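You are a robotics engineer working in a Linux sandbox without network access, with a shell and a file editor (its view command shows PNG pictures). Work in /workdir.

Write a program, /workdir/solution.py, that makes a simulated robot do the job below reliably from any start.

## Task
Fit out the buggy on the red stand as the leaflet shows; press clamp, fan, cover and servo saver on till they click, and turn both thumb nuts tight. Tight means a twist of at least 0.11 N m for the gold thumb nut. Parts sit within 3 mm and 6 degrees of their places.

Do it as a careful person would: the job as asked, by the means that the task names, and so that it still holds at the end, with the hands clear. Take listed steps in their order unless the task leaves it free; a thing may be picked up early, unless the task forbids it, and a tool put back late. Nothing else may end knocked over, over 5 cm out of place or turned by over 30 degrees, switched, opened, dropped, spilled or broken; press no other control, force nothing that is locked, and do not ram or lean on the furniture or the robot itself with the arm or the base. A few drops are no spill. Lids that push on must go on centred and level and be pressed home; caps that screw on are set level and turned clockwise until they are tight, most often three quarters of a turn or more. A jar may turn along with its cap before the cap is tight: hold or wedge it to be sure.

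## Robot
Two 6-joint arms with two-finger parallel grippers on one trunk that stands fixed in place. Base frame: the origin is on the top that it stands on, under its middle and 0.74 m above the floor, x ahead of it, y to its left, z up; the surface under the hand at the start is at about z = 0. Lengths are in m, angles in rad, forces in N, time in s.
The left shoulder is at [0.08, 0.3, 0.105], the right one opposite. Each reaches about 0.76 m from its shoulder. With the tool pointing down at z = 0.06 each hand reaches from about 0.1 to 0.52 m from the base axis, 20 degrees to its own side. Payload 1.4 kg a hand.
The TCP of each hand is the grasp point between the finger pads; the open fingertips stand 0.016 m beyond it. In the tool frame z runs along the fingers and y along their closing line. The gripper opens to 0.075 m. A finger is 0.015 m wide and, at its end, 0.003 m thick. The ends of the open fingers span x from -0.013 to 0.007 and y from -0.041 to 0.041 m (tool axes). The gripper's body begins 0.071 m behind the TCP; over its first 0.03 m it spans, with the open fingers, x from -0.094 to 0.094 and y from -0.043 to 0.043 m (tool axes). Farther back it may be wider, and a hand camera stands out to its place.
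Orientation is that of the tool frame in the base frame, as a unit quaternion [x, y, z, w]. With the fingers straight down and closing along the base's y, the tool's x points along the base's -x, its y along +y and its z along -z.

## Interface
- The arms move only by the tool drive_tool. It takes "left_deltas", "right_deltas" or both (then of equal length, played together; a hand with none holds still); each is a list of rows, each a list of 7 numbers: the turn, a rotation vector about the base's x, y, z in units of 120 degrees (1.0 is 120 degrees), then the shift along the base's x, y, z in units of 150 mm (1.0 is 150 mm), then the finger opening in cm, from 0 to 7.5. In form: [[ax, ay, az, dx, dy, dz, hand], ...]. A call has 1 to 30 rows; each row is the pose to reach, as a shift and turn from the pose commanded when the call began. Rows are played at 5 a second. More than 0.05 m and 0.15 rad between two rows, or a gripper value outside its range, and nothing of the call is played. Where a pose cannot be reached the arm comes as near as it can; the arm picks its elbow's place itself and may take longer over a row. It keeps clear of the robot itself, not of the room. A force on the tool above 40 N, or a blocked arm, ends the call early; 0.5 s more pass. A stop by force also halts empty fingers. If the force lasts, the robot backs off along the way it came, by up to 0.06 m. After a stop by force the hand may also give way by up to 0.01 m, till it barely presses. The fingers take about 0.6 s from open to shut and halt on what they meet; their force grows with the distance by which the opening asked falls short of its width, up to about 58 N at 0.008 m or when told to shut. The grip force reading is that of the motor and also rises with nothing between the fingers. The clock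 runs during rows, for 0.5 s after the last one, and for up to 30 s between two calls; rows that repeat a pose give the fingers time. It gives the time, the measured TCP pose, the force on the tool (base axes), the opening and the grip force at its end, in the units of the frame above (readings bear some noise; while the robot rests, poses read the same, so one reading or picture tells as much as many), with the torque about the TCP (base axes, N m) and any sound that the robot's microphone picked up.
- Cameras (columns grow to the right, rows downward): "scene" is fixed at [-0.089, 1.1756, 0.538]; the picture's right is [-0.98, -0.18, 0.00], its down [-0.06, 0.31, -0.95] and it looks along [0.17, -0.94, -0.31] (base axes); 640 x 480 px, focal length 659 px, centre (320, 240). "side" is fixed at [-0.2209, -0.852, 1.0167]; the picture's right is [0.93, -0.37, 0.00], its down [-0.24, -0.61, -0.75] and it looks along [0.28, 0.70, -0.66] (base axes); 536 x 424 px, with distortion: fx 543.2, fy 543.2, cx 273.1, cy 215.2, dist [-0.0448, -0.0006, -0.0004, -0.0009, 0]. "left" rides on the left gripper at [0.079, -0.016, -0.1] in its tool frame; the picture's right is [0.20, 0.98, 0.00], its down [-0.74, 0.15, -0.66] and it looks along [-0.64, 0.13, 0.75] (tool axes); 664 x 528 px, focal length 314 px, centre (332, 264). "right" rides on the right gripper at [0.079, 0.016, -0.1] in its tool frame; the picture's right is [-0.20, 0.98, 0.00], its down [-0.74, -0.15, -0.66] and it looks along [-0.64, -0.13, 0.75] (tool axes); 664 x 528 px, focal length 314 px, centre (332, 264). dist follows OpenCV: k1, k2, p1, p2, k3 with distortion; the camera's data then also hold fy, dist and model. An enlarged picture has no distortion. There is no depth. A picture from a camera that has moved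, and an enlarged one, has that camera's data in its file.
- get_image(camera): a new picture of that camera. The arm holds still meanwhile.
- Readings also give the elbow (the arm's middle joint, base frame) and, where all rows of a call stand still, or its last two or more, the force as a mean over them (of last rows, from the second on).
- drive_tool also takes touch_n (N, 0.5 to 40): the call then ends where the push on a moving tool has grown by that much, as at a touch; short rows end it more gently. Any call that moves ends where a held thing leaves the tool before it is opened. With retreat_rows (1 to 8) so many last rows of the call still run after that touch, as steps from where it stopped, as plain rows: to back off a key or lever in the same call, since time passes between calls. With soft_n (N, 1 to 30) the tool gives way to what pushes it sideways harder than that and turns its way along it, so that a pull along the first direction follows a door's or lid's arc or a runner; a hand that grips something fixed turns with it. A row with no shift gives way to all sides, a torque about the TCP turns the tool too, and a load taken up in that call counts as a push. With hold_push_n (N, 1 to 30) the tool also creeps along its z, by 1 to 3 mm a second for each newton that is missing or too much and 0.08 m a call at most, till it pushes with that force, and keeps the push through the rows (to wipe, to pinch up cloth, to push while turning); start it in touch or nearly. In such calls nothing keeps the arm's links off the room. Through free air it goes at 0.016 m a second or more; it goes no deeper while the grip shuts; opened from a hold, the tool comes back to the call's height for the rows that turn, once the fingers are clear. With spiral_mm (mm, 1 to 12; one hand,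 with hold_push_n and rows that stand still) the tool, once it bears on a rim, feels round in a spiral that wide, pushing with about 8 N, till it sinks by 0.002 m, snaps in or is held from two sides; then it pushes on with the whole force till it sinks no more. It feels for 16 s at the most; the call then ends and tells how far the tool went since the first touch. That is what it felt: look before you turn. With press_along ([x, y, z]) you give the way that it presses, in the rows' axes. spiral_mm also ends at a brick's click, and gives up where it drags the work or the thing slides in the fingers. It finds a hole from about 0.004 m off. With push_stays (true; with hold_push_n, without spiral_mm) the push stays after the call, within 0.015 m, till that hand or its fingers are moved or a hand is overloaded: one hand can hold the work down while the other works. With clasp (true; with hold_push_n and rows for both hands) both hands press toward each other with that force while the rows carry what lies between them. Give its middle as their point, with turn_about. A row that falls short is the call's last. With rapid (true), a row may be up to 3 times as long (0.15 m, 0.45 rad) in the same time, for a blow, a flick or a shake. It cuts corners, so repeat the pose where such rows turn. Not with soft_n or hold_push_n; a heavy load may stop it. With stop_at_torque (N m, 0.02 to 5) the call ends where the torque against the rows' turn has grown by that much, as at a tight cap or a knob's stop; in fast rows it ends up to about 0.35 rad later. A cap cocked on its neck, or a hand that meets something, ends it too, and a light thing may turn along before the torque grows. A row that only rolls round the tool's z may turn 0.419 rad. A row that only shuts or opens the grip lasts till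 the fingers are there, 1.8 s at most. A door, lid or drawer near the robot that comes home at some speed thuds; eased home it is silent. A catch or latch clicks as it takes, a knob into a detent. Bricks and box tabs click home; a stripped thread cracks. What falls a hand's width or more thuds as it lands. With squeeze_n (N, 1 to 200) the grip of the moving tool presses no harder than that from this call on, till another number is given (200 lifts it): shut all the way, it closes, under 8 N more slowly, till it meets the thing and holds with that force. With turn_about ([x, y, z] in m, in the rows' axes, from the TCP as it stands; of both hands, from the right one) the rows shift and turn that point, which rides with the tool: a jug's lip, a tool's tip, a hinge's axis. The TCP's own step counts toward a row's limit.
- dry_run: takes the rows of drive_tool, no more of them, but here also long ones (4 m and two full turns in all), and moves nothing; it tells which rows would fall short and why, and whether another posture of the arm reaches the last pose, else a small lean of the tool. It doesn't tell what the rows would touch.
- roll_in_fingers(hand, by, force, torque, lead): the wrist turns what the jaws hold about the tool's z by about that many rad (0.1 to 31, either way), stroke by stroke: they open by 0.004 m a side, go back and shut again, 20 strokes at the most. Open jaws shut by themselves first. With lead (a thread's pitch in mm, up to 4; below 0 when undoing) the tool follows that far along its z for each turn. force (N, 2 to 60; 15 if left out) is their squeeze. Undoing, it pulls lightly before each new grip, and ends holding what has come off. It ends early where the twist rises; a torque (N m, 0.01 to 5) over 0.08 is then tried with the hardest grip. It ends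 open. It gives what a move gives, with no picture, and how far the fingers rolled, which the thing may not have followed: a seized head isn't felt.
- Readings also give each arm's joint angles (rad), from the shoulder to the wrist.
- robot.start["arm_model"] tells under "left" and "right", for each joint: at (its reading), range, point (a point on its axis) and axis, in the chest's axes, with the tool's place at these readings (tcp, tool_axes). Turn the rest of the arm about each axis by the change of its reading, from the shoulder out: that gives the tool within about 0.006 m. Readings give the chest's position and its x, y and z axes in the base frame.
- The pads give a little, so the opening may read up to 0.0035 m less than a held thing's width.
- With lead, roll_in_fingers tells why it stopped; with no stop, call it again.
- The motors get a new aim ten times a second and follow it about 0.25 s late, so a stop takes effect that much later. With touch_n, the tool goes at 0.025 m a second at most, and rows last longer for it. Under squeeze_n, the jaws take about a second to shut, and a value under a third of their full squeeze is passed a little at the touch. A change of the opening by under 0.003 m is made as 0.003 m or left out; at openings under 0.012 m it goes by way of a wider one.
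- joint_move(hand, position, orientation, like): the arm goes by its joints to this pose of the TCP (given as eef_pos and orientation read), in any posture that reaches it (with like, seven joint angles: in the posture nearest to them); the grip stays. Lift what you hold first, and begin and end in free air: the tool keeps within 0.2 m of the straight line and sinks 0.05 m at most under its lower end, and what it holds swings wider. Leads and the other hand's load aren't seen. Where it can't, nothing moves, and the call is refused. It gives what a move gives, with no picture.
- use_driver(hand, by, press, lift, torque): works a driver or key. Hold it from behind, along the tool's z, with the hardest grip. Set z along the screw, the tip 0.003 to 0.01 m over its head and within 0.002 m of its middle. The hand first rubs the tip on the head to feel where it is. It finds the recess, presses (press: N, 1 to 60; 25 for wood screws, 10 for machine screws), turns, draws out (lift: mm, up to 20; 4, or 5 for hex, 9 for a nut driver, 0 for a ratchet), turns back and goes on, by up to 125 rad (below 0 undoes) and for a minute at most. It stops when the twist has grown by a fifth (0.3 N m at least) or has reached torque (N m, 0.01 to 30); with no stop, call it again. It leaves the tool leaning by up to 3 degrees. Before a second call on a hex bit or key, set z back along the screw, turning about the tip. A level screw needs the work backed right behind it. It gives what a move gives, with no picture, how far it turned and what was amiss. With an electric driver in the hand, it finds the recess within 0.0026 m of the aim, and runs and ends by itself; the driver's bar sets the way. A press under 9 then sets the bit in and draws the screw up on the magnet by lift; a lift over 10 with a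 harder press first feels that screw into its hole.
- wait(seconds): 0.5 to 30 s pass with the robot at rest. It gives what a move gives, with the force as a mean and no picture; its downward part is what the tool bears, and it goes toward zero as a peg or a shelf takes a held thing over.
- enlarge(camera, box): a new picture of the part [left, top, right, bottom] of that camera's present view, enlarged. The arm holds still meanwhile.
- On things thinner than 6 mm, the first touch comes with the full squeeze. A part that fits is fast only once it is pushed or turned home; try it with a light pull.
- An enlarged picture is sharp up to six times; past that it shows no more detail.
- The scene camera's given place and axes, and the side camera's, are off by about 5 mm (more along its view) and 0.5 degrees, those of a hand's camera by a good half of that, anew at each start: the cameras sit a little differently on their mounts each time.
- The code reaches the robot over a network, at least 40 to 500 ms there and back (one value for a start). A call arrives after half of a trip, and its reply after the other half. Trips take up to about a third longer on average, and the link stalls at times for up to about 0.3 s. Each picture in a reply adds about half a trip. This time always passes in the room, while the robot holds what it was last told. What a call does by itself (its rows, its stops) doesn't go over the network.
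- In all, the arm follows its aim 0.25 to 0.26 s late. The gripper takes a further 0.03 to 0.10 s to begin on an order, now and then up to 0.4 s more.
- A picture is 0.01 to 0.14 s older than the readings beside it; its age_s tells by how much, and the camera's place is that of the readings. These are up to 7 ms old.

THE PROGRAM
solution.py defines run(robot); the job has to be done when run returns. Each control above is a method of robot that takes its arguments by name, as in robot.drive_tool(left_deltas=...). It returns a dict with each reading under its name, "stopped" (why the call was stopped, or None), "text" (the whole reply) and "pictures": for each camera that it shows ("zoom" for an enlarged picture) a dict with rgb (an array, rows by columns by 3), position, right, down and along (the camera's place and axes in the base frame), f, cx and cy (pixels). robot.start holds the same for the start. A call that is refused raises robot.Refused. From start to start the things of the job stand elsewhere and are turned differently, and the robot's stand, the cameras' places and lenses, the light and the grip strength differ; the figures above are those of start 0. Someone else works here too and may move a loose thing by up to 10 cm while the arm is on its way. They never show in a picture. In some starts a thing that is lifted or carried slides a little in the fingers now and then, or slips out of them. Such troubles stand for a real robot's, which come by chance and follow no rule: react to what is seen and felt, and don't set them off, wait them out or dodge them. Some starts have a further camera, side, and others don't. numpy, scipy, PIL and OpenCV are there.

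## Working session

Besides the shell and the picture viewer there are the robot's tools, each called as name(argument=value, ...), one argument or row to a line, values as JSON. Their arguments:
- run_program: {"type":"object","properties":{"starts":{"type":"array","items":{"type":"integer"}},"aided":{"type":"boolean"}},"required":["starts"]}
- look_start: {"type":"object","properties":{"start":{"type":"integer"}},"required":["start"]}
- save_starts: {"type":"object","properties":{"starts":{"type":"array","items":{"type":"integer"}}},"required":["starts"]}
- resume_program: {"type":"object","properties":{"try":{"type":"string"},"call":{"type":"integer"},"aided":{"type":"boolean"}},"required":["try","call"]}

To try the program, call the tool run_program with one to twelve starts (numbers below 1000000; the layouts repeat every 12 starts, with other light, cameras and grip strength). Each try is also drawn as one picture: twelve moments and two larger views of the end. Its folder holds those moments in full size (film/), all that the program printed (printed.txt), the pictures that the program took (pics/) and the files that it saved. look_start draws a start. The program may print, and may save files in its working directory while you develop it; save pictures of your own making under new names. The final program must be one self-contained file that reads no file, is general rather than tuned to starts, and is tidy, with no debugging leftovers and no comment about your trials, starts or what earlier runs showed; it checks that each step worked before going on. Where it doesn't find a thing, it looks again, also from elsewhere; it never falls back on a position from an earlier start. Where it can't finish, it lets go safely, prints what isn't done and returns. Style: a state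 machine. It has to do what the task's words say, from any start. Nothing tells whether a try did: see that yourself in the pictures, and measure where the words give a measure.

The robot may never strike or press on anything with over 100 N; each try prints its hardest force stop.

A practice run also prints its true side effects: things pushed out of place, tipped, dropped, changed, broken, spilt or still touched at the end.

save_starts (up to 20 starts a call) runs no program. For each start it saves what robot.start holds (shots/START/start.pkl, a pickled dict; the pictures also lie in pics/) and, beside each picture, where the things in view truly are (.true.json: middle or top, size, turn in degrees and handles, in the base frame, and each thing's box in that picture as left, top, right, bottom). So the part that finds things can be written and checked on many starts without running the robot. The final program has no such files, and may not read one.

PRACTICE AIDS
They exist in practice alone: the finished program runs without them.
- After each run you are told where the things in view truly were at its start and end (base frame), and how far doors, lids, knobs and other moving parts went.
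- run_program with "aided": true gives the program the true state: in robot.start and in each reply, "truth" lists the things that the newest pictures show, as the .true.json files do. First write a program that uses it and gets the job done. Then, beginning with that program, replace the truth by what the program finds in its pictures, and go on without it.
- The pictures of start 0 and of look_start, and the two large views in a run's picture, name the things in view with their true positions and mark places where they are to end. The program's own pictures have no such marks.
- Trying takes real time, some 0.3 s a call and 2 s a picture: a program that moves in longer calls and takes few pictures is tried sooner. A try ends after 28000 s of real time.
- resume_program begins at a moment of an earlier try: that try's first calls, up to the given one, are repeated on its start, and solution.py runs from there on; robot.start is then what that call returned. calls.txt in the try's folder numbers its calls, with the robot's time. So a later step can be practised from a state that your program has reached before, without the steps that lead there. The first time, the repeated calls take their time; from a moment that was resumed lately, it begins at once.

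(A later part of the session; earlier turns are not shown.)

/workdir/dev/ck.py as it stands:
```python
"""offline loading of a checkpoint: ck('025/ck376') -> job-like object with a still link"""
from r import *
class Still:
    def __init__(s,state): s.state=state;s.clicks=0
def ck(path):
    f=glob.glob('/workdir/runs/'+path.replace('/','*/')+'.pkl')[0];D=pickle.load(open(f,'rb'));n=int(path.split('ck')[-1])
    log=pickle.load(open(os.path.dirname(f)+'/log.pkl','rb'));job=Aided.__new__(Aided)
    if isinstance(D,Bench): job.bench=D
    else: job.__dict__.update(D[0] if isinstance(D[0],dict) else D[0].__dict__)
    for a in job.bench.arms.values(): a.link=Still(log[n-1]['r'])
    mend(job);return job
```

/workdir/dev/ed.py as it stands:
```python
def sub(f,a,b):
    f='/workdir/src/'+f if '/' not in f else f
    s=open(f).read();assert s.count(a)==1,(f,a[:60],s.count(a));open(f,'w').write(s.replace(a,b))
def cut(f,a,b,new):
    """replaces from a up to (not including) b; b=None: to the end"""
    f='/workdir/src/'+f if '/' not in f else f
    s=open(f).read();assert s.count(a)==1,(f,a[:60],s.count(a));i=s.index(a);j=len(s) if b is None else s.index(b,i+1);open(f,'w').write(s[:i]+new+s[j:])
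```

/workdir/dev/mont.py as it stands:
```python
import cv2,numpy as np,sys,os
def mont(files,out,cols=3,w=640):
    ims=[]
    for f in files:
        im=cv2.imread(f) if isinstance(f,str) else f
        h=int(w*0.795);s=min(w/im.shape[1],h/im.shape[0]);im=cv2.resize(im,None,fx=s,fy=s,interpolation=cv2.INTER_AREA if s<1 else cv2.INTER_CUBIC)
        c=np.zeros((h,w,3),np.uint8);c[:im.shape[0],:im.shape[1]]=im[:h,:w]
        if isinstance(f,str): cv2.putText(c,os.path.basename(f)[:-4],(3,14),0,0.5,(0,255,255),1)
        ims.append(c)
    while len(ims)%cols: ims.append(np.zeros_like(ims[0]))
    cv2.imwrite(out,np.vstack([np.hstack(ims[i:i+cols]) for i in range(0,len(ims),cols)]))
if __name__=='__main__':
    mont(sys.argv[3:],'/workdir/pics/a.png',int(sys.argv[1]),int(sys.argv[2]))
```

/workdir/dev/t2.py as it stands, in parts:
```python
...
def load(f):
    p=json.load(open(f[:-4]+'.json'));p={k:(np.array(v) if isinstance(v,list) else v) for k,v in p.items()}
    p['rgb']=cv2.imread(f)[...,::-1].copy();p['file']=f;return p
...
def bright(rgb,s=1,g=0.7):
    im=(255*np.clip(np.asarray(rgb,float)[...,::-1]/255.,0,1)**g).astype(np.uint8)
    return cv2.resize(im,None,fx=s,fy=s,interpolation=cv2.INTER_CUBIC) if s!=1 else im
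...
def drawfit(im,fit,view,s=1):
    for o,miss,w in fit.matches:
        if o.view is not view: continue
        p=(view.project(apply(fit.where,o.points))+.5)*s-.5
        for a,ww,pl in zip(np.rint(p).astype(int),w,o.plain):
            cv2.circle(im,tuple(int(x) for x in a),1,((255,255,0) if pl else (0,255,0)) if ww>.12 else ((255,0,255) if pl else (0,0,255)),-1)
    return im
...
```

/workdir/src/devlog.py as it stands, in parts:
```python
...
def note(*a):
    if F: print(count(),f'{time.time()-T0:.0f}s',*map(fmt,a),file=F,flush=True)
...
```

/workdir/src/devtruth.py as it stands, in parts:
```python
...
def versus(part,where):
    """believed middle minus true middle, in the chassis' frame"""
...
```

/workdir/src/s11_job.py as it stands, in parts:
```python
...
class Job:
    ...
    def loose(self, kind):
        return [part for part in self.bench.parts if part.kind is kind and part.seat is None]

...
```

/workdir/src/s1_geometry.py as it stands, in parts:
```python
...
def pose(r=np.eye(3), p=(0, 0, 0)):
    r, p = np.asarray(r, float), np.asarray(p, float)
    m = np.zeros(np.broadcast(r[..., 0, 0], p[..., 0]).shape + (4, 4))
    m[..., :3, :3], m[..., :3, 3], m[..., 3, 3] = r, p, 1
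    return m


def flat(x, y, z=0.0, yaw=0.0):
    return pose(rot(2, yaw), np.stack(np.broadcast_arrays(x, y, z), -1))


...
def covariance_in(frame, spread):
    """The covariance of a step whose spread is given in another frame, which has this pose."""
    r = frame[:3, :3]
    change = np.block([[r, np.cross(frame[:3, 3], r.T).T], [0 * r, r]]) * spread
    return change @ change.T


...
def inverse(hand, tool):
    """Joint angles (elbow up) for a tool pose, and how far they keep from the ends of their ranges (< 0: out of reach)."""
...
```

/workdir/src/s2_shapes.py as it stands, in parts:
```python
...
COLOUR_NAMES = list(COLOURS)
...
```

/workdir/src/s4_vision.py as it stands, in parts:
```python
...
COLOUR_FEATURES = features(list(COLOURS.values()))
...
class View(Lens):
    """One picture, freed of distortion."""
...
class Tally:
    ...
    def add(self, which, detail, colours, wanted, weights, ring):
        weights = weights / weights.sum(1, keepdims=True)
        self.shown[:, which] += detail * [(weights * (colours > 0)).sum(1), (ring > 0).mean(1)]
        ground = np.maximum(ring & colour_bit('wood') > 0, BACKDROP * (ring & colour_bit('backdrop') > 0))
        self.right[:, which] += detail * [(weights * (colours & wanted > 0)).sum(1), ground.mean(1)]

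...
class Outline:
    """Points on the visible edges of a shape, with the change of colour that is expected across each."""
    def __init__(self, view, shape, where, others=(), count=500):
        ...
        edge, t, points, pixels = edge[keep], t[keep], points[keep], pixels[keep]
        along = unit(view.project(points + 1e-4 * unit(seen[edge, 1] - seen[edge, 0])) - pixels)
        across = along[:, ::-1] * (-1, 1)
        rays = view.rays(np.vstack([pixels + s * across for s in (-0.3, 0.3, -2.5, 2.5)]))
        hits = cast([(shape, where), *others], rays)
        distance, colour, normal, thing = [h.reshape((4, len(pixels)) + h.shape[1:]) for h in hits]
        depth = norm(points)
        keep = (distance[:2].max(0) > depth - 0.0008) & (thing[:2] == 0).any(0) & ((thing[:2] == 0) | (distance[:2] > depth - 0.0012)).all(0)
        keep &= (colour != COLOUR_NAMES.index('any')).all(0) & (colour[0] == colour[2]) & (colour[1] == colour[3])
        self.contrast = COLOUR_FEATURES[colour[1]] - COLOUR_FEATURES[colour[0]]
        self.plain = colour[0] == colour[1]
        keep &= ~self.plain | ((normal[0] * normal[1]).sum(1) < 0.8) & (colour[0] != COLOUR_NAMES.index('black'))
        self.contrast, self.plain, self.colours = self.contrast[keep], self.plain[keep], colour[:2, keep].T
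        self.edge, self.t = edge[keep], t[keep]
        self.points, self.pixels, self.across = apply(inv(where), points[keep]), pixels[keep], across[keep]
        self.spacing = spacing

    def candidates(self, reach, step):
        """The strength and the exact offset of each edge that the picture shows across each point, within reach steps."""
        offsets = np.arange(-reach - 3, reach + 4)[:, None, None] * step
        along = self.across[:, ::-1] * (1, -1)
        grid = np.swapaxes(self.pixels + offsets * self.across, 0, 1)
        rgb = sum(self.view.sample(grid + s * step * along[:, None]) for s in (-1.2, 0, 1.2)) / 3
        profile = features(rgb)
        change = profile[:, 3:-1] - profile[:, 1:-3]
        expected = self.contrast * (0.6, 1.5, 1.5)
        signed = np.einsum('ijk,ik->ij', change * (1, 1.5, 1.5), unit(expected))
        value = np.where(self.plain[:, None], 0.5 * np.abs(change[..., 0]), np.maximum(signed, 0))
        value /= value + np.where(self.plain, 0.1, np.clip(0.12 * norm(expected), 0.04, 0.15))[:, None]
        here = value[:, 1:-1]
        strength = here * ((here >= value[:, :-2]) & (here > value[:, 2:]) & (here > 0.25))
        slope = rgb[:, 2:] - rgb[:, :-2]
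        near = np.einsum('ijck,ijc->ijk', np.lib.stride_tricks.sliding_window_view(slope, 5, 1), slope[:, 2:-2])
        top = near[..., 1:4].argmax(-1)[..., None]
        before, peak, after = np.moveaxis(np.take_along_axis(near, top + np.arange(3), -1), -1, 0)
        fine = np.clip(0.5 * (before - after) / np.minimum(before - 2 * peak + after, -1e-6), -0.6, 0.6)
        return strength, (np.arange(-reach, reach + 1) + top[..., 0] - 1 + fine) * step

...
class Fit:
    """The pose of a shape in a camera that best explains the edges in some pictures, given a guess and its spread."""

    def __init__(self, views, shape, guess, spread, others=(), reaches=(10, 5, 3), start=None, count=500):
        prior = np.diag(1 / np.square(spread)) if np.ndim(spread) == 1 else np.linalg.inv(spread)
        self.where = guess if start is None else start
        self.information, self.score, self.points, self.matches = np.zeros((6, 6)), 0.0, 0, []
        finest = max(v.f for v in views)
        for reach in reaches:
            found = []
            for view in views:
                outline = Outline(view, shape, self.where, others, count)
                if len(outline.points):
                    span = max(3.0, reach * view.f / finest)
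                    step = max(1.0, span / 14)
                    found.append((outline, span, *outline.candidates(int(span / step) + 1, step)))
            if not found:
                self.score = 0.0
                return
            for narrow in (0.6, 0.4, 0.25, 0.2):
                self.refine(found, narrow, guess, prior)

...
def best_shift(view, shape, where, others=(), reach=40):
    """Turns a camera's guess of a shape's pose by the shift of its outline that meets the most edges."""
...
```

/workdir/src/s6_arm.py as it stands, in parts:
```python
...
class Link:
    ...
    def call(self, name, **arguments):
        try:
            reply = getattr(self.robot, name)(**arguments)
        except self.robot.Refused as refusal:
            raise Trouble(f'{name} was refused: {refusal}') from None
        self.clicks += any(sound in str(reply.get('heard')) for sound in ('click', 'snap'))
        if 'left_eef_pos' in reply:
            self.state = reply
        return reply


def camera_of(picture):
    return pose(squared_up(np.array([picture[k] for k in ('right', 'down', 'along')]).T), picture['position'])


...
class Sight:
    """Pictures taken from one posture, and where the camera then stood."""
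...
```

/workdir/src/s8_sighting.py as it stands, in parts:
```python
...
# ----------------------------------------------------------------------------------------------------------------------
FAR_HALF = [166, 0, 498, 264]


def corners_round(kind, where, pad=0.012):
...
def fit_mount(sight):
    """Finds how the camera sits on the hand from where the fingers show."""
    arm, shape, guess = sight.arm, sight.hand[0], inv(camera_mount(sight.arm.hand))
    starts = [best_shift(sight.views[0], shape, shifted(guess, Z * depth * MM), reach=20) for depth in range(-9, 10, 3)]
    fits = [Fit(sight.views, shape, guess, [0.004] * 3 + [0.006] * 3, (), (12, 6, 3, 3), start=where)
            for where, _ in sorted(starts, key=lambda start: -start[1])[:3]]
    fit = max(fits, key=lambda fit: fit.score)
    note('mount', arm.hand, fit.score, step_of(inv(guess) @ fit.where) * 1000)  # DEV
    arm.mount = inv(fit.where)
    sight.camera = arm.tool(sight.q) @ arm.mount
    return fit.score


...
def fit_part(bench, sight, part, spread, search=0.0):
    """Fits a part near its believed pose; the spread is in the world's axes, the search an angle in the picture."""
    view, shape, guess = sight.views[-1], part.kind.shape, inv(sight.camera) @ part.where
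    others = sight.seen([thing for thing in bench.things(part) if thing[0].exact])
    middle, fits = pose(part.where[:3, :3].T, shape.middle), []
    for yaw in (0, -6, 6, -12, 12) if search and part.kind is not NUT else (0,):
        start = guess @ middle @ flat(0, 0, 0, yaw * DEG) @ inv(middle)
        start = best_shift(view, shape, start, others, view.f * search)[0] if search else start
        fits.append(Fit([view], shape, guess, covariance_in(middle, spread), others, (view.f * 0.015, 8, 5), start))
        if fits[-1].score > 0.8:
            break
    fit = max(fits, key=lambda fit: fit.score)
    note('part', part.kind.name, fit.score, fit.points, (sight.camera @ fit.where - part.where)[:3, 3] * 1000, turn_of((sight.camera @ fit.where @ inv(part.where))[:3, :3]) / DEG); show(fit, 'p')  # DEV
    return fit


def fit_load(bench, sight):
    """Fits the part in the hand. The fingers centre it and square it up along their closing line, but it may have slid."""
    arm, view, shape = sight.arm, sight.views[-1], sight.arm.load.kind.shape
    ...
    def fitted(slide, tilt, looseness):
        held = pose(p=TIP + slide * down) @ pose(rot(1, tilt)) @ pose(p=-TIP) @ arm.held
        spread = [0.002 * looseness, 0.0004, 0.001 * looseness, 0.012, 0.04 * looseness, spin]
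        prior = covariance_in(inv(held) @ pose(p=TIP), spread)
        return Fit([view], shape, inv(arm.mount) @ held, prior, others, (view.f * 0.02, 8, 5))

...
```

View /workdir/pics/a.png

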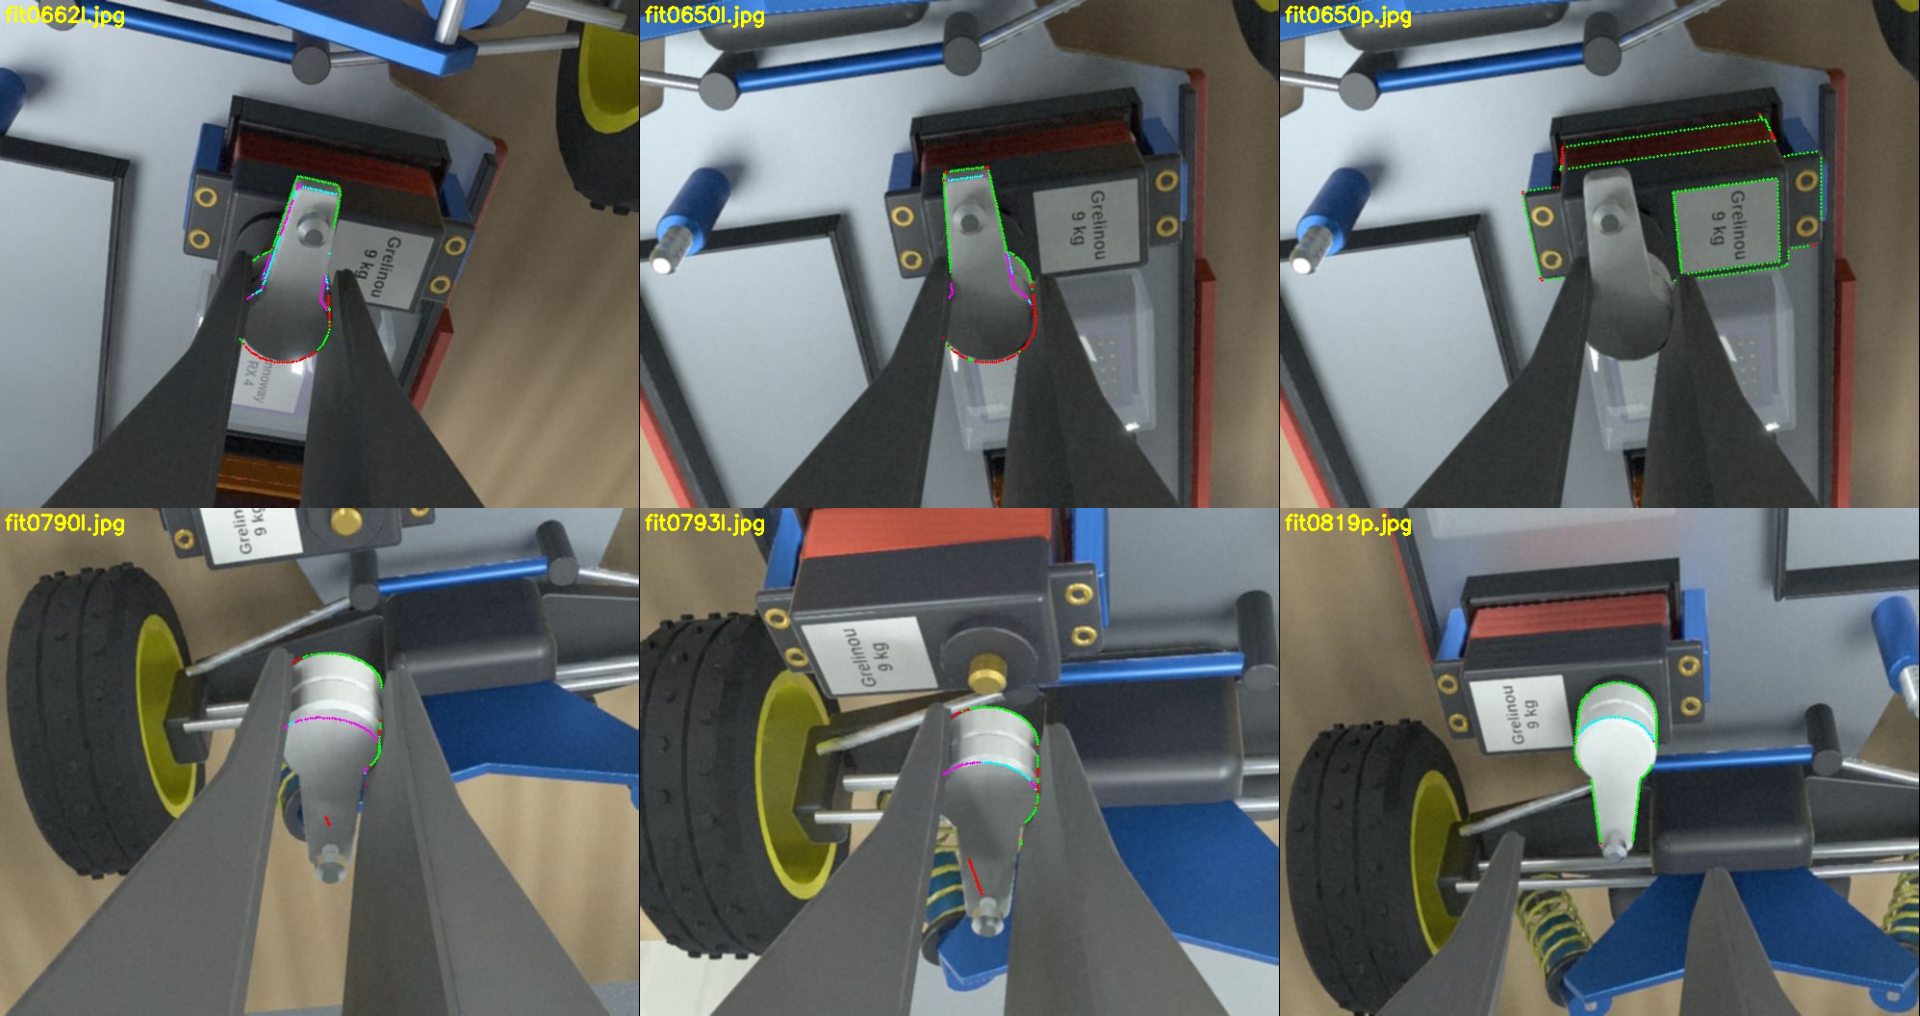

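```bash
cd /workdir && sed -n '/CHECKPOINT seat 7/,$p' runs/037_start47/out.txt | grep " hop \| sunk " | awk 'NR<=14 || NR>68' | cut -c1-120; ls runs/037_start47/pics | tail -8; grep -n "^def " dev/t2.py dev/x.py | cut -c1-120; grep -h " hop \| sunk " runs/02[3-8]*/out.txt | cut -c1-120 | head -40
```

```text
653 1217s hop [-0.05 -0.05 0] [-0.79 0.75 1.99 0.13 0.19 0.1] [0.1 -1.2 5.6]
654 1218s sunk [-1.49 0.04 1.79 -0.35 -0.29 -0.12] [1.6 -1.1 5.3]
656 1220s hop [0.11 -0.48 0] [-0.72 0.24 1.78 0.01 0.12 0.06] [-0.7 2.7 1.3]
657 1221s sunk [-0.95 -0.01 1.74 -0.01 0.1 -0.01] [0.9 -0.3 6.0]
659 1223s hop [0.42 -0.47 0] [-0.1 0.42 2.13 0.02 0.13 0.1] [0.1 -1.1 5.0]
660 1224s sunk [-0.37 -0.02 2.11 0.01 0.11 -0] [2 -1.2 6.2]
662 1226s hop [0.28 -0.88 0] [-0.1 0.69 2.01 -0.08 0.03 0.02] [0.7 -2.4 4.4]
663 1227s sunk [-0.77 -0.07 1.88 -0.02 -0.04 -0.13] [1.6 -0.9 7.6]
665 1229s hop [0.23 -1 0] [-0.19 0.69 1.92 0.05 0.13 0.18] [1.5 -1.6 2.3]
666 1230s sunk [-0.24 0.55 1.83 -0.36 -0.23 0.17] [0.7 -0.7 5.9]
668 1233s hop [0.05 -1.16 0] [-0.4 -0.24 2.15 0.39 0.38 0] [0.8 -1.5 4.4]
669 1234s sunk [-0.32 0.1 1.97 -0.17 -0.18 0.03] [1.5 -1.6 6.5]
671 1236s hop [0.43 -1.04 0] [-0.73 -0.7 2.08 0.12 0.15 -0.29] [1.6 -0.2 3.2]
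672 1237s sunk [-0.68 -0.68 1.95 0.06 0.09 -0.3] [1.4 -1.5 7.3]
893_right.json
893_right.png
894_zoom.json
894_zoom.png
908_right.json
908_right.png
909_zoom.json
909_zoom.png
dev/t2.py:6:def load(f):
dev/t2.py:9:def camT(p): return pose(squared_up(np.array([p['right'],p['down'],p['along']]).T),p['position'])
dev/t2.py:10:def readq(r,h):
dev/t2.py:13:def readT(r,h): return pose(Rotation.from_quat(r[h+'_orientation']).as_matrix(),r[h+'_eef_pos'])
dev/t2.py:14:def bright(rgb,s=1,g=0.7):
dev/t2.py:17:def draw(im,view,shape,where,others=(),s=1,col=(0,255,0),allsolids=True):
dev/t2.py:32:def drawfit(im,fit,view,s=1):
dev/t2.py:39:def ortho(view,cam,origin,u,v,ur,vr,s=4.0,grid=10,gain=1.0):
dev/t2.py:55:def shots(run):
dev/t2.py:66:def bundle(builder,params,free,data,iters=3,reaches=(6,3),extra=None,verbose=True):
dev/t2.py:89:def mk(solids,corners,rough=()):
dev/x.py:7:def start_no(): return int(os.getcwd().split('start')[-1])
dev/x.py:15:def setup(robot):
dev/x.py:20:def space(A,h,things,gap=OPEN,load=None):
dev/x.py:22:def best_view(a,sp,cams,margin=.03,rand=None):
dev/x.py:28:def go(a,sp,q,margin=.025):
dev/x.py:32:def mount_fit(a,sight):
dev/x.py:36:def register(a,s,learn=True):
dev/x.py:52:def sights(run):
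dev/x.py:63:def true_parts(truth,start):
dev/x.py:78:def calibrate(A,h,things,n=6,f=None):
dev/x.py:89:def checkpoint(L,A,extra=None):
dev/x.py:92:def resume(robot,path):
dev/x.py:97:def down(p,yaw): return pose(rot(2,yaw)@DOWN,p)
125 163s hop 0 0 [-0.65 -0.66 -0.06] [1.42 -1.09 4.0 -0.2 -0.17 0.16] [0.6 -1.6 5.3]
131 168s hop 1 0 [0.79 0.25 0.03] [1.33 -0.63 4.0 -0.01 -0.13 0.02] [-0.5 -1.5 8.2]
137 173s hop -1 0 [-1.22 0.24 0.28] [-1.1 -0.18 0.87 -0.04 -0.3 0.03] [-0.3 -1.2 3.1]
141 177s hop 0 1 [-0.3 0.98 -0.16] [-0.06 0.88 0.52 -0.06 -0.15 -0.16] [0.8 -1.6 6.5]
146 182s hop 0 -1 [-0.17 -0.77 0.31] [0.53 -1.88 4.1 -0.02 -0.41 -0.01] [1.1 -3.0 7.1]
151 186s hop 2 0 [1.81 -0.15 0.1] [3.4 -1.29 3.7 -0.22 -0.32 0.04] [0.5 -3.0 8.0]
157 191s hop -2 0 [-2.62 0.06 0.37] [-1.42 -0.24 1.2 -0.06 -0.35 0.02] [0.2 -0.2 1.8]
163 196s hop 0 2 [0.63 2.03 0.04] [-0.25 0.86 3.5 -0.18 -0.26 -0.06] [1.2 -1 4.6]
169 202s hop 0 -2 [-0.28 -2.31 0.1] [1.44 -2.65 4.0 -0.06 -0.07 0.25] [0.5 -0.9 4.6]
175 206s hop 1 1 [0.78 1 -0.26] [1.28 0.49 4.1 -0.11 -0.36 0.22] [1.1 -3.3 5.8]
181 211s hop -1 -1 [-1.52 -0.3 0.09] [-0.26 -2.02 3.9 -0.18 -0.25 0.07] [-0.2 -1.2 6.0]
187 215s hop 1 -1 [1.49 -1.18 0.11] [1.7 -2.16 4.3 -0.55 -0.62 0.12] [1.2 -2.9 5.8]
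190 217s hop -1 1 [-0.97 0.82 0.01] [-0.49 1.3 1.02 -0.07 0 0.11] [1 -2.9 3.3]
196 223s hop 0 0 [0.68 -0.18 -0.05] [1.2 -1.21 4.0 -0.26 -0.55 -0.24] [1 -1.6 5.7]
272 317s hop 0 0 [0.02 -0.56 -0.1] [0.44 -0.3 11.5 0.32 -0.15 0.13] [1.2 1.3 1]
276 320s hop 1 0 [1.04 -0.11 0.02] [0.74 -0.42 10.8 0.08 -0.15 0.06] [0.7 0.9 3.4]
282 324s hop -1 0 [-1.86 1.42 0.05] [-0.7 -0.83 12.6 0.46 -0.2 -0.19] [1 2.4 2.4]
288 327s hop 0 1 [0.55 -0.02 0.04] [-0.97 0.57 12.5 0.44 -0.14 0.17] [1.1 3.1 2.8]
294 331s hop 0 -1 [0.44 -1.75 -0.04] [-0.48 -0.71 11.9 0.1 -0.03 0.04] [0.8 2 6.4]
300 335s hop 2 0 [1.08 -0.96 0.3] [2.49 -1.31 7.4 -0.16 0.13 -0.08] [1.3 1.1 0.5]
306 338s hop -2 0 [-2.8 -0.26 0.05] [-1.34 -0.12 12.7 0.54 -0.25 -0.11] [0.8 2.9 2.4]
312 342s hop 0 2 [0.51 1.79 -0.05] [-0.21 2.81 12.2 0.36 -0.56 0.26] [1.9 2.9 6.2]
318 345s hop 0 -2 [0.15 -1.23 0.05] [0.07 -1.72 12.5 0.65 -0.03 -0.07] [0.9 3.1 2.5]
324 349s hop 1 1 [0.39 0.12 -0.29] [-0.31 0.12 11.8 -0.16 0.13 -0.06] [2 1.5 7.3]
330 352s hop -1 -1 [-0.71 -1.34 0.15] [-0.8 -0.85 12.3 0.15 -0.3 0.16] [1.2 2.5 3.8]
336 355s hop 1 -1 [0.9 -0.86 -0.17] [1.69 -0.5 7.8 0.13 -0.07 -0.08] [1 0.8 -0.3]
342 359s hop -1 1 [-0 0.59 -0.24] [-1.22 1.1 12.3 0.19 -0.2 0.06] [1.6 1.8 3.7]
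346 361s hop 0 0 [0.02 -0.12 -0.23] [-0.98 0.35 12.1 0.05 -0.11 -0.03] [0.3 -0.4 5.0]
378 389s hop 0 0 [1.03 -0.71 0.03] [-0.37 -1.21 7.8 -0.22 0.01 -0.14] [0 -1.8 1.6]
381 390s hop 1 0 [1.1 -0.19 0.06] [0.42 0.21 4.0 -0.07 0.17 0.08] [-1 -0.3 2.7]
387 394s hop -1 0 [-1.85 1.58 -0.03] [-0.4 -0.02 4.1 -0.09 0.04 0.18] [0 -1.7 -2.7]
393 397s hop 0 1 [-0.41 -1.35 -0.34] [-0.03 0.01 4.3 -0.24 0.11 0.01] [0.6 -2.7 4.4]
399 401s hop 0 -1 [-0.41 0.2 0.1] [-0.54 0.02 7.4 -0.12 -0.07 -0.16] [-0.6 -1.9 2.3]
405 404s hop 2 0 [1.93 -0.64 -0.13] [2.98 -0.87 8.5 -0.4 -0.2 0.12] [0.5 -2.6 6.1]
411 407s hop -2 0 [-2.4 0.77 0.12] [-1.3 -0.09 6.3 -0.32 -0.04 0.05] [0.3 0.5 -0.1]
415 409s hop 0 2 [0.08 2.23 -0.06] [-0.47 2.59 8.1 -0.01 0.08 -0.07] [0.8 -1.4 4.9]
421 412s hop 0 -2 [-0.91 -0.68 0.15] [-0.17 -2.69 8.2 -0.02 -0.04 0.02] [0.9 -1.8 6.6]
427 415s hop 1 1 [0.53 1.57 0.3] [1.52 0.73 8.2 -0.31 -0.16 0.04] [0.2 -3.2 1.8]
433 418s hop -1 -1 [0.16 -0.5 0.06] [-1.97 -1.06 5.1 0.14 0.03 -0.03] [1 0.9 0.1]
439 421s hop 1 -1 [0.9 -0.81 -0.18] [-0.68 -0.87 7.7 -0.13 -0.09 -0.35] [-0.1 -3.1 4.6]
```

```bash
cd /workdir && sed -n 1,38p dev/t2.py; sed -n 60,77p dev/x.py; ls runs/037_start46/pics | sed -n '150,158p'; sed -n 660,664p runs/037_start46/calls.txt | cut -c1-120; sed -n 330,524p src/s7_grasps.py
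```

```text
import sys,json,pickle,glob,os,time
sys.path[:0]=['/workdir/src','/workdir/dev']
from s4_vision import *
from mont import mont
np.set_printoptions(precision=4,suppress=True,linewidth=170)
def load(f):
    p=json.load(open(f[:-4]+'.json'));p={k:(np.array(v) if isinstance(v,list) else v) for k,v in p.items()}
    p['rgb']=cv2.imread(f)[...,::-1].copy();p['file']=f;return p
def camT(p): return pose(squared_up(np.array([p['right'],p['down'],p['along']]).T),p['position'])
def readq(r,h):
    a=r[h+'_joint angles'];s=-1 if h=='left' else 1
    return np.array([s*a[0],a[1],a[3],a[4],s*(a[5]-np.pi/2),s*a[6]])
def readT(r,h): return pose(Rotation.from_quat(r[h+'_orientation']).as_matrix(),r[h+'_eef_pos'])
def bright(rgb,s=1,g=0.7):
    im=(255*np.clip(np.asarray(rgb,float)[...,::-1]/255.,0,1)**g).astype(np.uint8)
    return cv2.resize(im,None,fx=s,fy=s,interpolation=cv2.INTER_CUBIC) if s!=1 else im
def draw(im,view,shape,where,others=(),s=1,col=(0,255,0),allsolids=True):
    """all visible edges as thin dots"""
    if allsolids and shape.exact<len(shape.solids):
        if not hasattr(shape,'full'): shape.full=Shape([(COLOUR_NAMES[c],v/MM) for c,v in zip(shape.colour,shape.solids)])
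        shape=shape.full
    ends=shape.corners[shape.edges]
    facing=np.einsum('ijk,ik->ij',shape.normals,inv(where)[:3,3]-ends[:,0])>0
    seen=apply(where,ends[(facing[:,0]!=facing[:,1])|(facing.all(1)&shape.sharp)])
    L=norm(seen[:,1]-seen[:,0])*view.f*s/np.maximum(seen[:,:,2].mean(1),.04)
    P=np.vstack([a+(b-a)*((np.arange(int(l/3)+1)+.5)/(int(l/3)+1))[:,None] for (a,b),l in zip(seen,L)])
    P=P[(P[:,2]>.01)&view.inside(view.project(P))]
    d=cast([(shape,where),*others],unit(P))[0];P=P[d>norm(P)-0.0004]
    uv=np.rint((view.project(P)+.5)*s-.5).astype(int).clip(0,np.array(im.shape[1::-1])-1)
    im[uv[:,1],uv[:,0]]=col
    return im
def drawfit(im,fit,view,s=1):
    for o,miss,w in fit.matches:
        if o.view is not view: continue
        p=(view.project(apply(fit.where,o.points))+.5)*s-.5
        for a,ww,pl in zip(np.rint(p).astype(int),w,o.plain):
            cv2.circle(im,tuple(int(x) for x in a),1,((255,255,0) if pl else (0,255,0)) if ww>.12 else ((255,0,255) if pl else (0,0,255)),-1)
    return im
        d['last']=log[d['n']-1]['last']
    return D
KEY={'silver':MOTOR,'clamp':CLAMP,'orange':CONTROLLER,'fan':FAN,'purple':RECEIVER,'clear':COVER,'banded':SERVO,'saver':SAVER,'pack':PACK,'strap':STRAP,'gold':NUT}
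def true_parts(truth,start):
    """(kind, world pose) from truth entries"""
    O=inv(BB(start));out=[]
    for t in truth:
        k=next((v for n,v in KEY.items() if n in t['name']),None)
        if k is None or 'size' not in t: continue
        c=t['centre'];z=t['foot_top_z'][0]
        if k is MOTOR: W=flat(c[0],c[1],z,t['yaw']*DEG)@flat(-.007,0)
        else:
            W=flat(c[0],c[1],z,(t['yaw']+90)*DEG)
            if k is SAVER: W=W@flat(0,-.0085)
            if k is CLAMP and t['tilt']>45: W=W@CLAMP.rests[1]
        out.append((k,O@W))
    return out
PARK={'left':np.array([.9,-.3,1.2,1.3,0,0]),'right':np.array([-.9,-.3,1.2,1.3,0,0])}
165_left.png
166_zoom.json
166_zoom.png
168_left.json
168_left.png
169_zoom.json
169_zoom.png
173_right.json
173_right.png
660 1595.6 s drive_tool
661 1595.7 s get_image
662 1595.8 s enlarge
663 1600.9 s drive_tool
664 1602.0 s drive_tool
    tipped = tools @ pose(rot(1, np.sign(lean) * np.clip(np.abs(lean) - 25 * DEG, 0, 18 * DEG))) @ inv(grasp)
    return shifted(tipped, -Z * apply(tipped, kind.shape.corners)[..., 2].min(-1, keepdims=True))


def best_holds(options, count=4):
    """Some of the cheapest grasps that also serve on the open table, for each way that the part can lie there."""
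    tools, found = grasps(options.kind)[0], {}
    for rest in options.kind.rests:
        costs = options.costs + table_costs(options.space.arm.hand, release_poses(options.kind, rest, tools) @ tools)
        usable = (index for index in np.argsort(costs)[:4 * count] if np.isfinite(costs[index]) and options.hold(index)[1])
        found.update({index: options.hold(index)[1] for index in itertools.islice(usable, count)})
    return list(found.values())


def turnovers(kind):
    """The slanting grasps with which a part can be turned over, rated with the moves that are then still to come."""
    if len(kind.rests) == 1:
        return []
    return [types.SimpleNamespace(grasp=tool, width=width, cost=10) for tool, width, cost, _ in zip(*grasps(kind))
            if cost < 0.1 and abs(tool[1, 1]) > 0.9 and np.cos(52 * DEG) < -tool[2, 2] < np.cos(38 * DEG)]


def staged_move(bench, part, firsts, goals, away=()):
    """The best move to a free place with one of some (space, hold) pairs, rated with the move that can follow it."""
    kind = part.kind
    lasts = [(goal.space, hold) for goal in goals for hold in best_holds(goal) + turnovers(kind)]
    if not firsts or not lasts:
        return np.inf, None
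    places, place_costs = free_places(bench, part, away)
    releases = [release_poses(kind, places, hold.grasp)[:, None] for _, hold in firsts]
    variants = [places[:, None] @ kind.alike[::max(1, kind.turns // 4)]] * len(lasts)
    visits = list(zip(firsts + lasts, releases + variants))

    def rated(costs, among):
        drops, lifts = costs[:len(firsts)], costs[len(firsts):]
        return drops, place_costs[among] + lifts.min(0) + STAGING_COST

    drops, after = rated(np.array([hold.cost + reach_costs(space.arm, poses @ hold.grasp).min(1)
                                   for (space, hold), poses in visits]), slice(None))
    rough = drops.min(0) + after
    short = np.argsort(rough)[:min(150, np.isfinite(rough).sum())]
    drops, after = rated(np.array([hold.cost + hold_costs(space, poses[short] @ hold.grasp, hold.width)[0].min(1)
                                   for (space, hold), poses in visits]), short)

    def exact(k):
        row = drops[:, k].argmin()
        space, first = firsts[row]
        drop = Hold(space, kind, first.index, releases[row][short[k], 0])
        return first.cost + drop.cost + after[k], (first, drop)

    return cheapest(drops.min(0) + after, exact, 4)


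def direct_move(pick, goal):
    def exact(index):
        (pick_cost, first), (goal_cost, last) = pick.hold(index), goal.hold(index)
        return pick_cost + goal_cost, (first, last)

    return cheapest(pick.costs + goal.costs, exact)


def first_holds(picks):
    return [(pick.space, hold) for pick in picks for hold in best_holds(pick)]


def next_move(bench, part, picks, goals, away=()):
    """The cost of bringing a part to a goal, and the holds for taking it up and for putting it down next, if there are any."""
    moves = [direct_move(*pair) for pair in zip(picks, goals)]
    if min(cost for cost, _ in moves) > min(p.costs.min() for p in picks) + min(g.costs.min() for g in goals) + STAGING_COST:
        moves.append(staged_move(bench, part, first_holds(picks), goals, away))
    return min(moves, key=lambda choice: choice[0])


# ----------------------------------------------------------------------------------------------------------------------
# Raking: a part that the fingers cannot get at is pushed into the open with the edge or the end of the strap
# ----------------------------------------------------------------------------------------------------------------------
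RAKE_HEIGHTS, RAKE_GAP = (0.003, 0.0075), 0.006
RAKE_EDGES = [(yaw, (0.01 * np.cos(yaw), 0.089 - overlap), 0.002 / (overlap - 0.008) * 2.5)
              for yaw in (0, np.pi) for overlap in (0.04, 0.025, 0.013)] + [(-np.pi / 2, (0, 0.089), 1.5)]


def plight(bench, part, points):
    """How bad it is for a part to lie at these points: how far they are from the open table, and how open that is."""
    grid = table_grid(0.015)
    return (openness_costs(bench, grid, part) + 60 * norm(points[:, None] - grid)).min(1)


def handiness(bench, part, places):
    """A quick guess at the cost of the best grasp of a part at each of some places."""
    tools, widths, costs, _ = grasps(part.kind)
    some = np.nonzero(costs < 1.2)[0][::3] if len(costs) < 200 else np.nonzero(costs < 0.2)[0][::2]
    places, best = places[:, None] @ part.kind.alike[::max(1, part.kind.turns // 8)], np.inf
    for arm in bench.arms.values():
        space = bench.planned_space(arm, part)
        space.outline = FINGER_POINTS[::6]
        best = np.minimum(best, [(hold_costs(space, place[:, None] @ tools[some], widths[some])[0] + costs[some]).min()
                                 for place in places])
    return best


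def strokes(bench, part):
    """Poses of the strap at the start of a push, its shifts, and the costs; the best first."""
    obstacles = [thing for thing in bench.things(part) if thing[0] is not STRAP.shape]
    points, middle, rake = apply(part.where, skin(part.kind)), part.middle * (1, 1, 0), skin(STRAP)[::3]
    low = points[points[:, 2] < points[:, 2].min() + 0.012] - middle
    headings, lengths = np.arange(24) * 15 * DEG, np.array([0.025, 0.045, 0.07, 0.1, 0.135, 0.175])
    ends = middle + rot(2, headings)[:, None, :, 0] * lengths[:, None]
    plights = plight(bench, part, np.vstack([middle, *ends]))
    squeeze, found = min(0.003, distance_to(obstacles, points, 0.02).min()) - 0.0012, []
    for heading, end_costs in zip(headings, plights[1:].reshape(24, -1)):
        way, local = rot(2, heading) @ X, low @ rot(2, heading)
        steps = np.arange(0.005, lengths[-1] + 0.011, 0.005)
        free = np.minimum.accumulate(distance_to(obstacles, points[::2] + steps[:, None, None] * way, 0.02).min(1))
        rolls = 4 * (way @ part.where[:3, 1]) ** 2 if part.kind is MOTOR else 0
        for yaw, at, way_cost in RAKE_EDGES:
            start = flat(0, 0, RAKE_HEIGHTS[0], yaw) @ flat(-at[0], -at[1])
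            span = apply(start, STRAP.shape.corners)[:, 1]
            faced = local[(local[:, 1] > span.min() - 0.002) & (local[:, 1] < span.max() + 0.002)]
            rear = faced[:, 0].min()
            touch = faced[faced[:, 0] < rear + 0.004, 1]
            askew = max(touch.min(), -touch.max(), 0) / 0.015
            start = flat(*middle[:2], 0, heading) @ shifted(start, X * (rear - RAKE_GAP))
            swept = apply(start, rake) + np.r_[0, steps][::2, None, None] * way
            rises = np.subtract(RAKE_HEIGHTS, RAKE_HEIGHTS[0])
            rooms = np.minimum.accumulate([distance_to(obstacles, swept + Z * rise, 0.02).min(1) for rise in rises], 1)
            room_costs = shortage(rooms - 0.001, 0.007) + rises[:, None] * 200
            for length, end_cost in zip(lengths, end_costs):
                k = int(length / 0.005)
                level = room_costs[:, k // 2 + 1].argmin()
                cost = (0.7 * end_cost + rolls + (way_cost + askew ** 2) * (0.5 + 10 * length) + 3 * length
                        + room_costs[level, k // 2 + 1] + 0.3 * shortage(free[k] + 0.002, 0.008))
                if end_cost < plights[0] + 1 and free[k] > squeeze and np.isfinite(cost):
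                    found.append((shifted(start, Z * rises[level]), way * length, cost, end_cost < plights[0] - 0.7))
    shifts = list({tuple(shift) for _, shift, *_ in found})
    after = dict(zip(shifts, handiness(bench, part, pose(p=shifts) @ part.where))) if found else {}
    found = [(start, shift + unit(shift) * RAKE_GAP, cost + min(after[tuple(shift)], 12))
             for start, shift, cost, gains in found if gains or after[tuple(shift)] < WORST_HOLD]
    return sorted(found, key=lambda stroke: stroke[2])


class Sweep:
    """A grasp of the strap for one stroke, with the loaded hand's way to its start."""

    def __init__(self, space, index, where, shift, cost, pushed):
        self.arm, self.index, self.where, self.shift, self.pushed = space.arm, index, where, shift, pushed
        self.grasp, self.width = grasps(STRAP)[0][index], grasps(STRAP)[1][index]
        self.tool, things = where @ self.grasp, space.things
        space.things = things + [pushed.thing]
        way_cost, self.loaded_way = way_out(space, self.tool, self.width, apply(inv(self.grasp), skin(STRAP)))
        self.cost, space.things = cost + way_cost, things


class Sweeps(Options):
    """An arm's grasps of the strap for pushing a part."""

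    def __init__(self, space, pushed, choices):
        space.things, space.gap = [thing for thing in space.things if thing[1] is not pushed.where], 0.012
        self.space, self.kind, self.pushed, self.holds = space, STRAP, pushed, {}
        self.choices = [(start @ variant, shift, cost) for start, shift, cost in choices for variant in STRAP.alike]
        starts, shifts, costs = map(np.array, zip(*self.choices))
        tools, _, grasp_costs, _ = grasps(STRAP)
        usable = (apply(tools, TIP)[:, 2] < 0.006) & (np.rint(np.arccos(np.clip(-tools[:, 2, 2], -1, 1)) / (6 * DEG)) % 2 == 0)
        self.table = costs[:, None] + np.where(usable, 0.3 * (grasp_costs + lean_costs(tools)), np.inf)
        worst = np.zeros_like(self.table)
        for share in (0, 1, 0.5, 0.25, 0.75):
            for cells in np.array_split(np.argwhere(np.isfinite(self.table + worst)), 10):
                row, column = cells.T
                poses = shifted(starts[row], share * shifts[row]) @ tools[column]
                worst[row, column] = np.maximum(worst[row, column], self.hardships(poses) if len(row) else 0)
        self.table += worst
        self.costs = self.table.min(0)

    def hardships(self, tools):
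        q, margin = self.space.arm.solve(tools)
        costs, fingers = shortage(margin - 0.03, 0.12) + failure_costs(self.space.arm, tools), finger_cloud(0.012, FINGER_POINTS[::6])
        for room in (lambda use: distance_to(self.space.things + [self.pushed.thing], apply(tools[use], fingers), 0.02).min(-1),
                     lambda use: self.space.body(q[use])):
            use = np.isfinite(costs)
            if use.any():
                costs[use] += shortage(room(use) - 0.003, 0.01)
        return costs

    def work_out(self, index, row):
        return Sweep(self.space, index, *self.choices[row][:2], self.table[row, index], self.pushed)


def rake_move(bench, part, strap, picks):
    """The cost of pushing a part, and the holds for the next move with the strap on the way to that, if there are any."""
    choices = strokes(bench, part)
    for some in filter(None, (choices[:60], choices[60:200], choices[200:])):
        sweeps = [Sweeps(bench.planned_space(pick.space.arm, strap), part, some) for pick in picks]
        cost, move = next_move(bench, strap, picks, sweeps, [part.middle])
        if move:
            return cost, move
    return np.inf, None
```

```bash
cd /workdir && python - <<'E'
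import sys;sys.path.insert(0,'dev')
from ed import *
f='s4_vision.py'
sub(f,"""        keep &= (colour != COLOUR_NAMES.index('any')).all(0) & (colour[0] == colour[2]) & (colour[1] == colour[3])
        self.contrast = COLOUR_FEATURES[colour[1]] - COLOUR_FEATURES[colour[0]]
        self.plain = colour[0] == colour[1]
        keep &= ~self.plain | ((normal[0] * normal[1]).sum(1) < 0.8) & (colour[0] != COLOUR_NAMES.index('black'))
""","""        unknown = colour == COLOUR_NAMES.index('any')
        keep &= ~(unknown & (thing == 0)).any(0) & (colour[0] == colour[2]) & (colour[1] == colour[3])
        keep &= (colour[0] != colour[1]) | ((normal[0] * normal[1]).sum(1) < 0.8) & (colour[0] != COLOUR_NAMES.index('black'))
        self.contrast = COLOUR_FEATURES[colour[1]] - COLOUR_FEATURES[colour[0]]
        self.plain = (colour[0] == colour[1]) | unknown.any(0)
""")
sub(f,'''    def candidates(self, reach, step):
        """The strength and the exact offset of each edge that the picture shows across each point, within reach steps."""
''','''    def candidates(self, reach, step, shaded):
        """The strength and the exact offset of each edge that the picture shows across each point, within reach steps.

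        A shape that is shaded may be darker than things that it would outshine in the open.
        """
''')
sub(f,"""        value = np.where(self.plain[:, None], 0.5 * np.abs(change[..., 0]), np.maximum(signed, 0))
""","""        unsigned = 0.5 * np.abs(change[..., 0])
        value = np.where(self.plain[:, None], unsigned, np.maximum(signed, shaded * unsigned))
""")
sub(f,"reaches=(10, 5, 3), start=None, count=500):","reaches=(10, 5, 3), start=None, shaded=False):")
sub(f,"outline = Outline(view, shape, self.where, others, count)","outline = Outline(view, shape, self.where, others)")
sub(f,"outline.candidates(int(span / step) + 1, step)","outline.candidates(int(span / step) + 1, step, shaded)")
f='s8_sighting.py'
sub(f,"(view.f * 0.02, 8, 5))","(view.f * 0.02, 8, 5), shaded=SHADED)")
sub(f,"FAR_HALF = [166, 0, 498, 264]\n","FAR_HALF = [166, 0, 498, 264]\nSHADED = True\n")
cut(f,"    middle, fits = pose(part.where[:3, :3].T, shape.middle), []","    fit = max(fits, key=lambda fit: fit.score)\n    note('part'",'''    middle, fits = pose(part.where[:3, :3].T, shape.middle), []

    def fitted(start):
        return Fit([view], shape, guess, covariance_in(middle, spread), others, (view.f * 0.015, 8, 5), start)

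    for yaw in (0, -6, 6, -12, 12) if search and part.kind is not NUT else (0,):
        start = guess @ middle @ flat(0, 0, 0, yaw * DEG) @ inv(middle)
        fits.append(fitted(best_shift(view, shape, start, others, view.f * search)[0] if search else start))
        if fits[-1].score > 0.8:
            break
    if search and part.kind in (STRAP, PACK):
        where = max(fits, key=lambda fit: fit.score).where
        fits += [fitted(where @ flat(0, slide * MM)) for slide in (-28, -21, -14, -7, 7, 14, 21, 28)]
''')
E
cat > dev/o1.py <<'E'
"""offline sights: job,sight=at('037_start46/ck657',662)"""
from ck import *
from t2 import load,drawfit,bright
from mont import mont
import s8_sighting
LOGS={}
def at(path,n,job=None):
    job=job or ck(path);d=glob.glob('/workdir/runs/'+path.split('/')[0]+'*')[0]
    if d not in LOGS: LOGS[d]=pickle.load(open(d+'/log.pkl','rb'))
    log=LOGS[d];first=next(e for e in log if e)['n'];hand=log[n-1]['args']['camera'];arm=job.bench.arms[hand]
    st=next(e['r'] for e in log[n-1::-1] if e and 'left_eef_pos' in e['r'])
    for a in job.bench.arms.values(): a.link=Still(st)
    ns=[n-1,n] if log[n-2]['name']=='get_image' else [n]
    ps=[load(glob.glob(f'{d}/pics/{k:03d}_*.png')[0]) for k in ns]
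    q=inverse(hand,camera_of(ps[0])@inv(arm.stated_mount))[0]
    L=types.SimpleNamespace(log=[0]*n,truth=log[n-1]['r'].get('truth'),chassis=BB(int(d.split('start')[1])));devlog.LINK=L
    return job,Sight(arm,[View(p) for p in ps],q)
def pic(fit,tag=''):
    v=fit.matches[-1][0].view;im=drawfit(bright(v.rgb),fit,v);cv2.putText(im,tag,(5,22),0,.7,(0,255,255),2);return im
def lines(run,word):
    """(checkpoint before, call) for each log line with that word"""
    out=[];c=None
    for l in open(f'/workdir/runs/{run}/out.txt'):
        w=l.split()
        if len(w)>3 and w[2]=='CHECKPOINT': c=int(w[0]),w[3],int(w[4])
        if len(w)>3 and w[2]==word and c: out.append((c,int(w[0]),l.strip()))
    return out
E
cat > /tmp/t1.py <<'E'
from o1 import *
devlog.F=sys.stdout;ims=[]
for run in ('037_start46','037_start47'):
    done=set()
    for (c,name,step),n,l in lines(run,'load'):
        if name!='seat' or c in done: continue
        done.add(c);job,s=at(f'{run}/ck{c}',n)
        for sh in (0,1):
            s8_sighting.SHADED=sh;f=fit_load(job.bench,s)
        if step==7: ims.append(pic(f))
for c,n in ((503,505),(526,530),(734,737)):
    job,s=at(f'037_start46/ck{c}',n);p=job.loose(STRAP)[0]
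    f=fit_part(job.bench,s,p,[0.006, 0.006, 0.001, 0.006, 0.006, 0.1], 0.05);versus(p,s.camera@f.where);ims.append(pic(f))
mont(ims,'/workdir/pics/a.png',3,600)
E
cd dev && cp /tmp/t1.py o2.py && python o2.py | cut -c1-130
```

```text
Traceback (most recent call last):
  File "/workdir/dev/o2.py", line 7, in <module>
    done.add(c);job,s=at(f'{run}/ck{c}',n)
                      ~~^^^^^^^^^^^^^^^^^^
  File "/workdir/dev/o1.py", line 14, in at
    ps=[load(glob.glob(f'{d}/pics/{k:03d}_*.png')[0]) for k in ns]
             ~~~~~~~~~~~~~~~~~~~~~~~~~~~~~~~~~~~~^^^
IndexError: list index out of range
```

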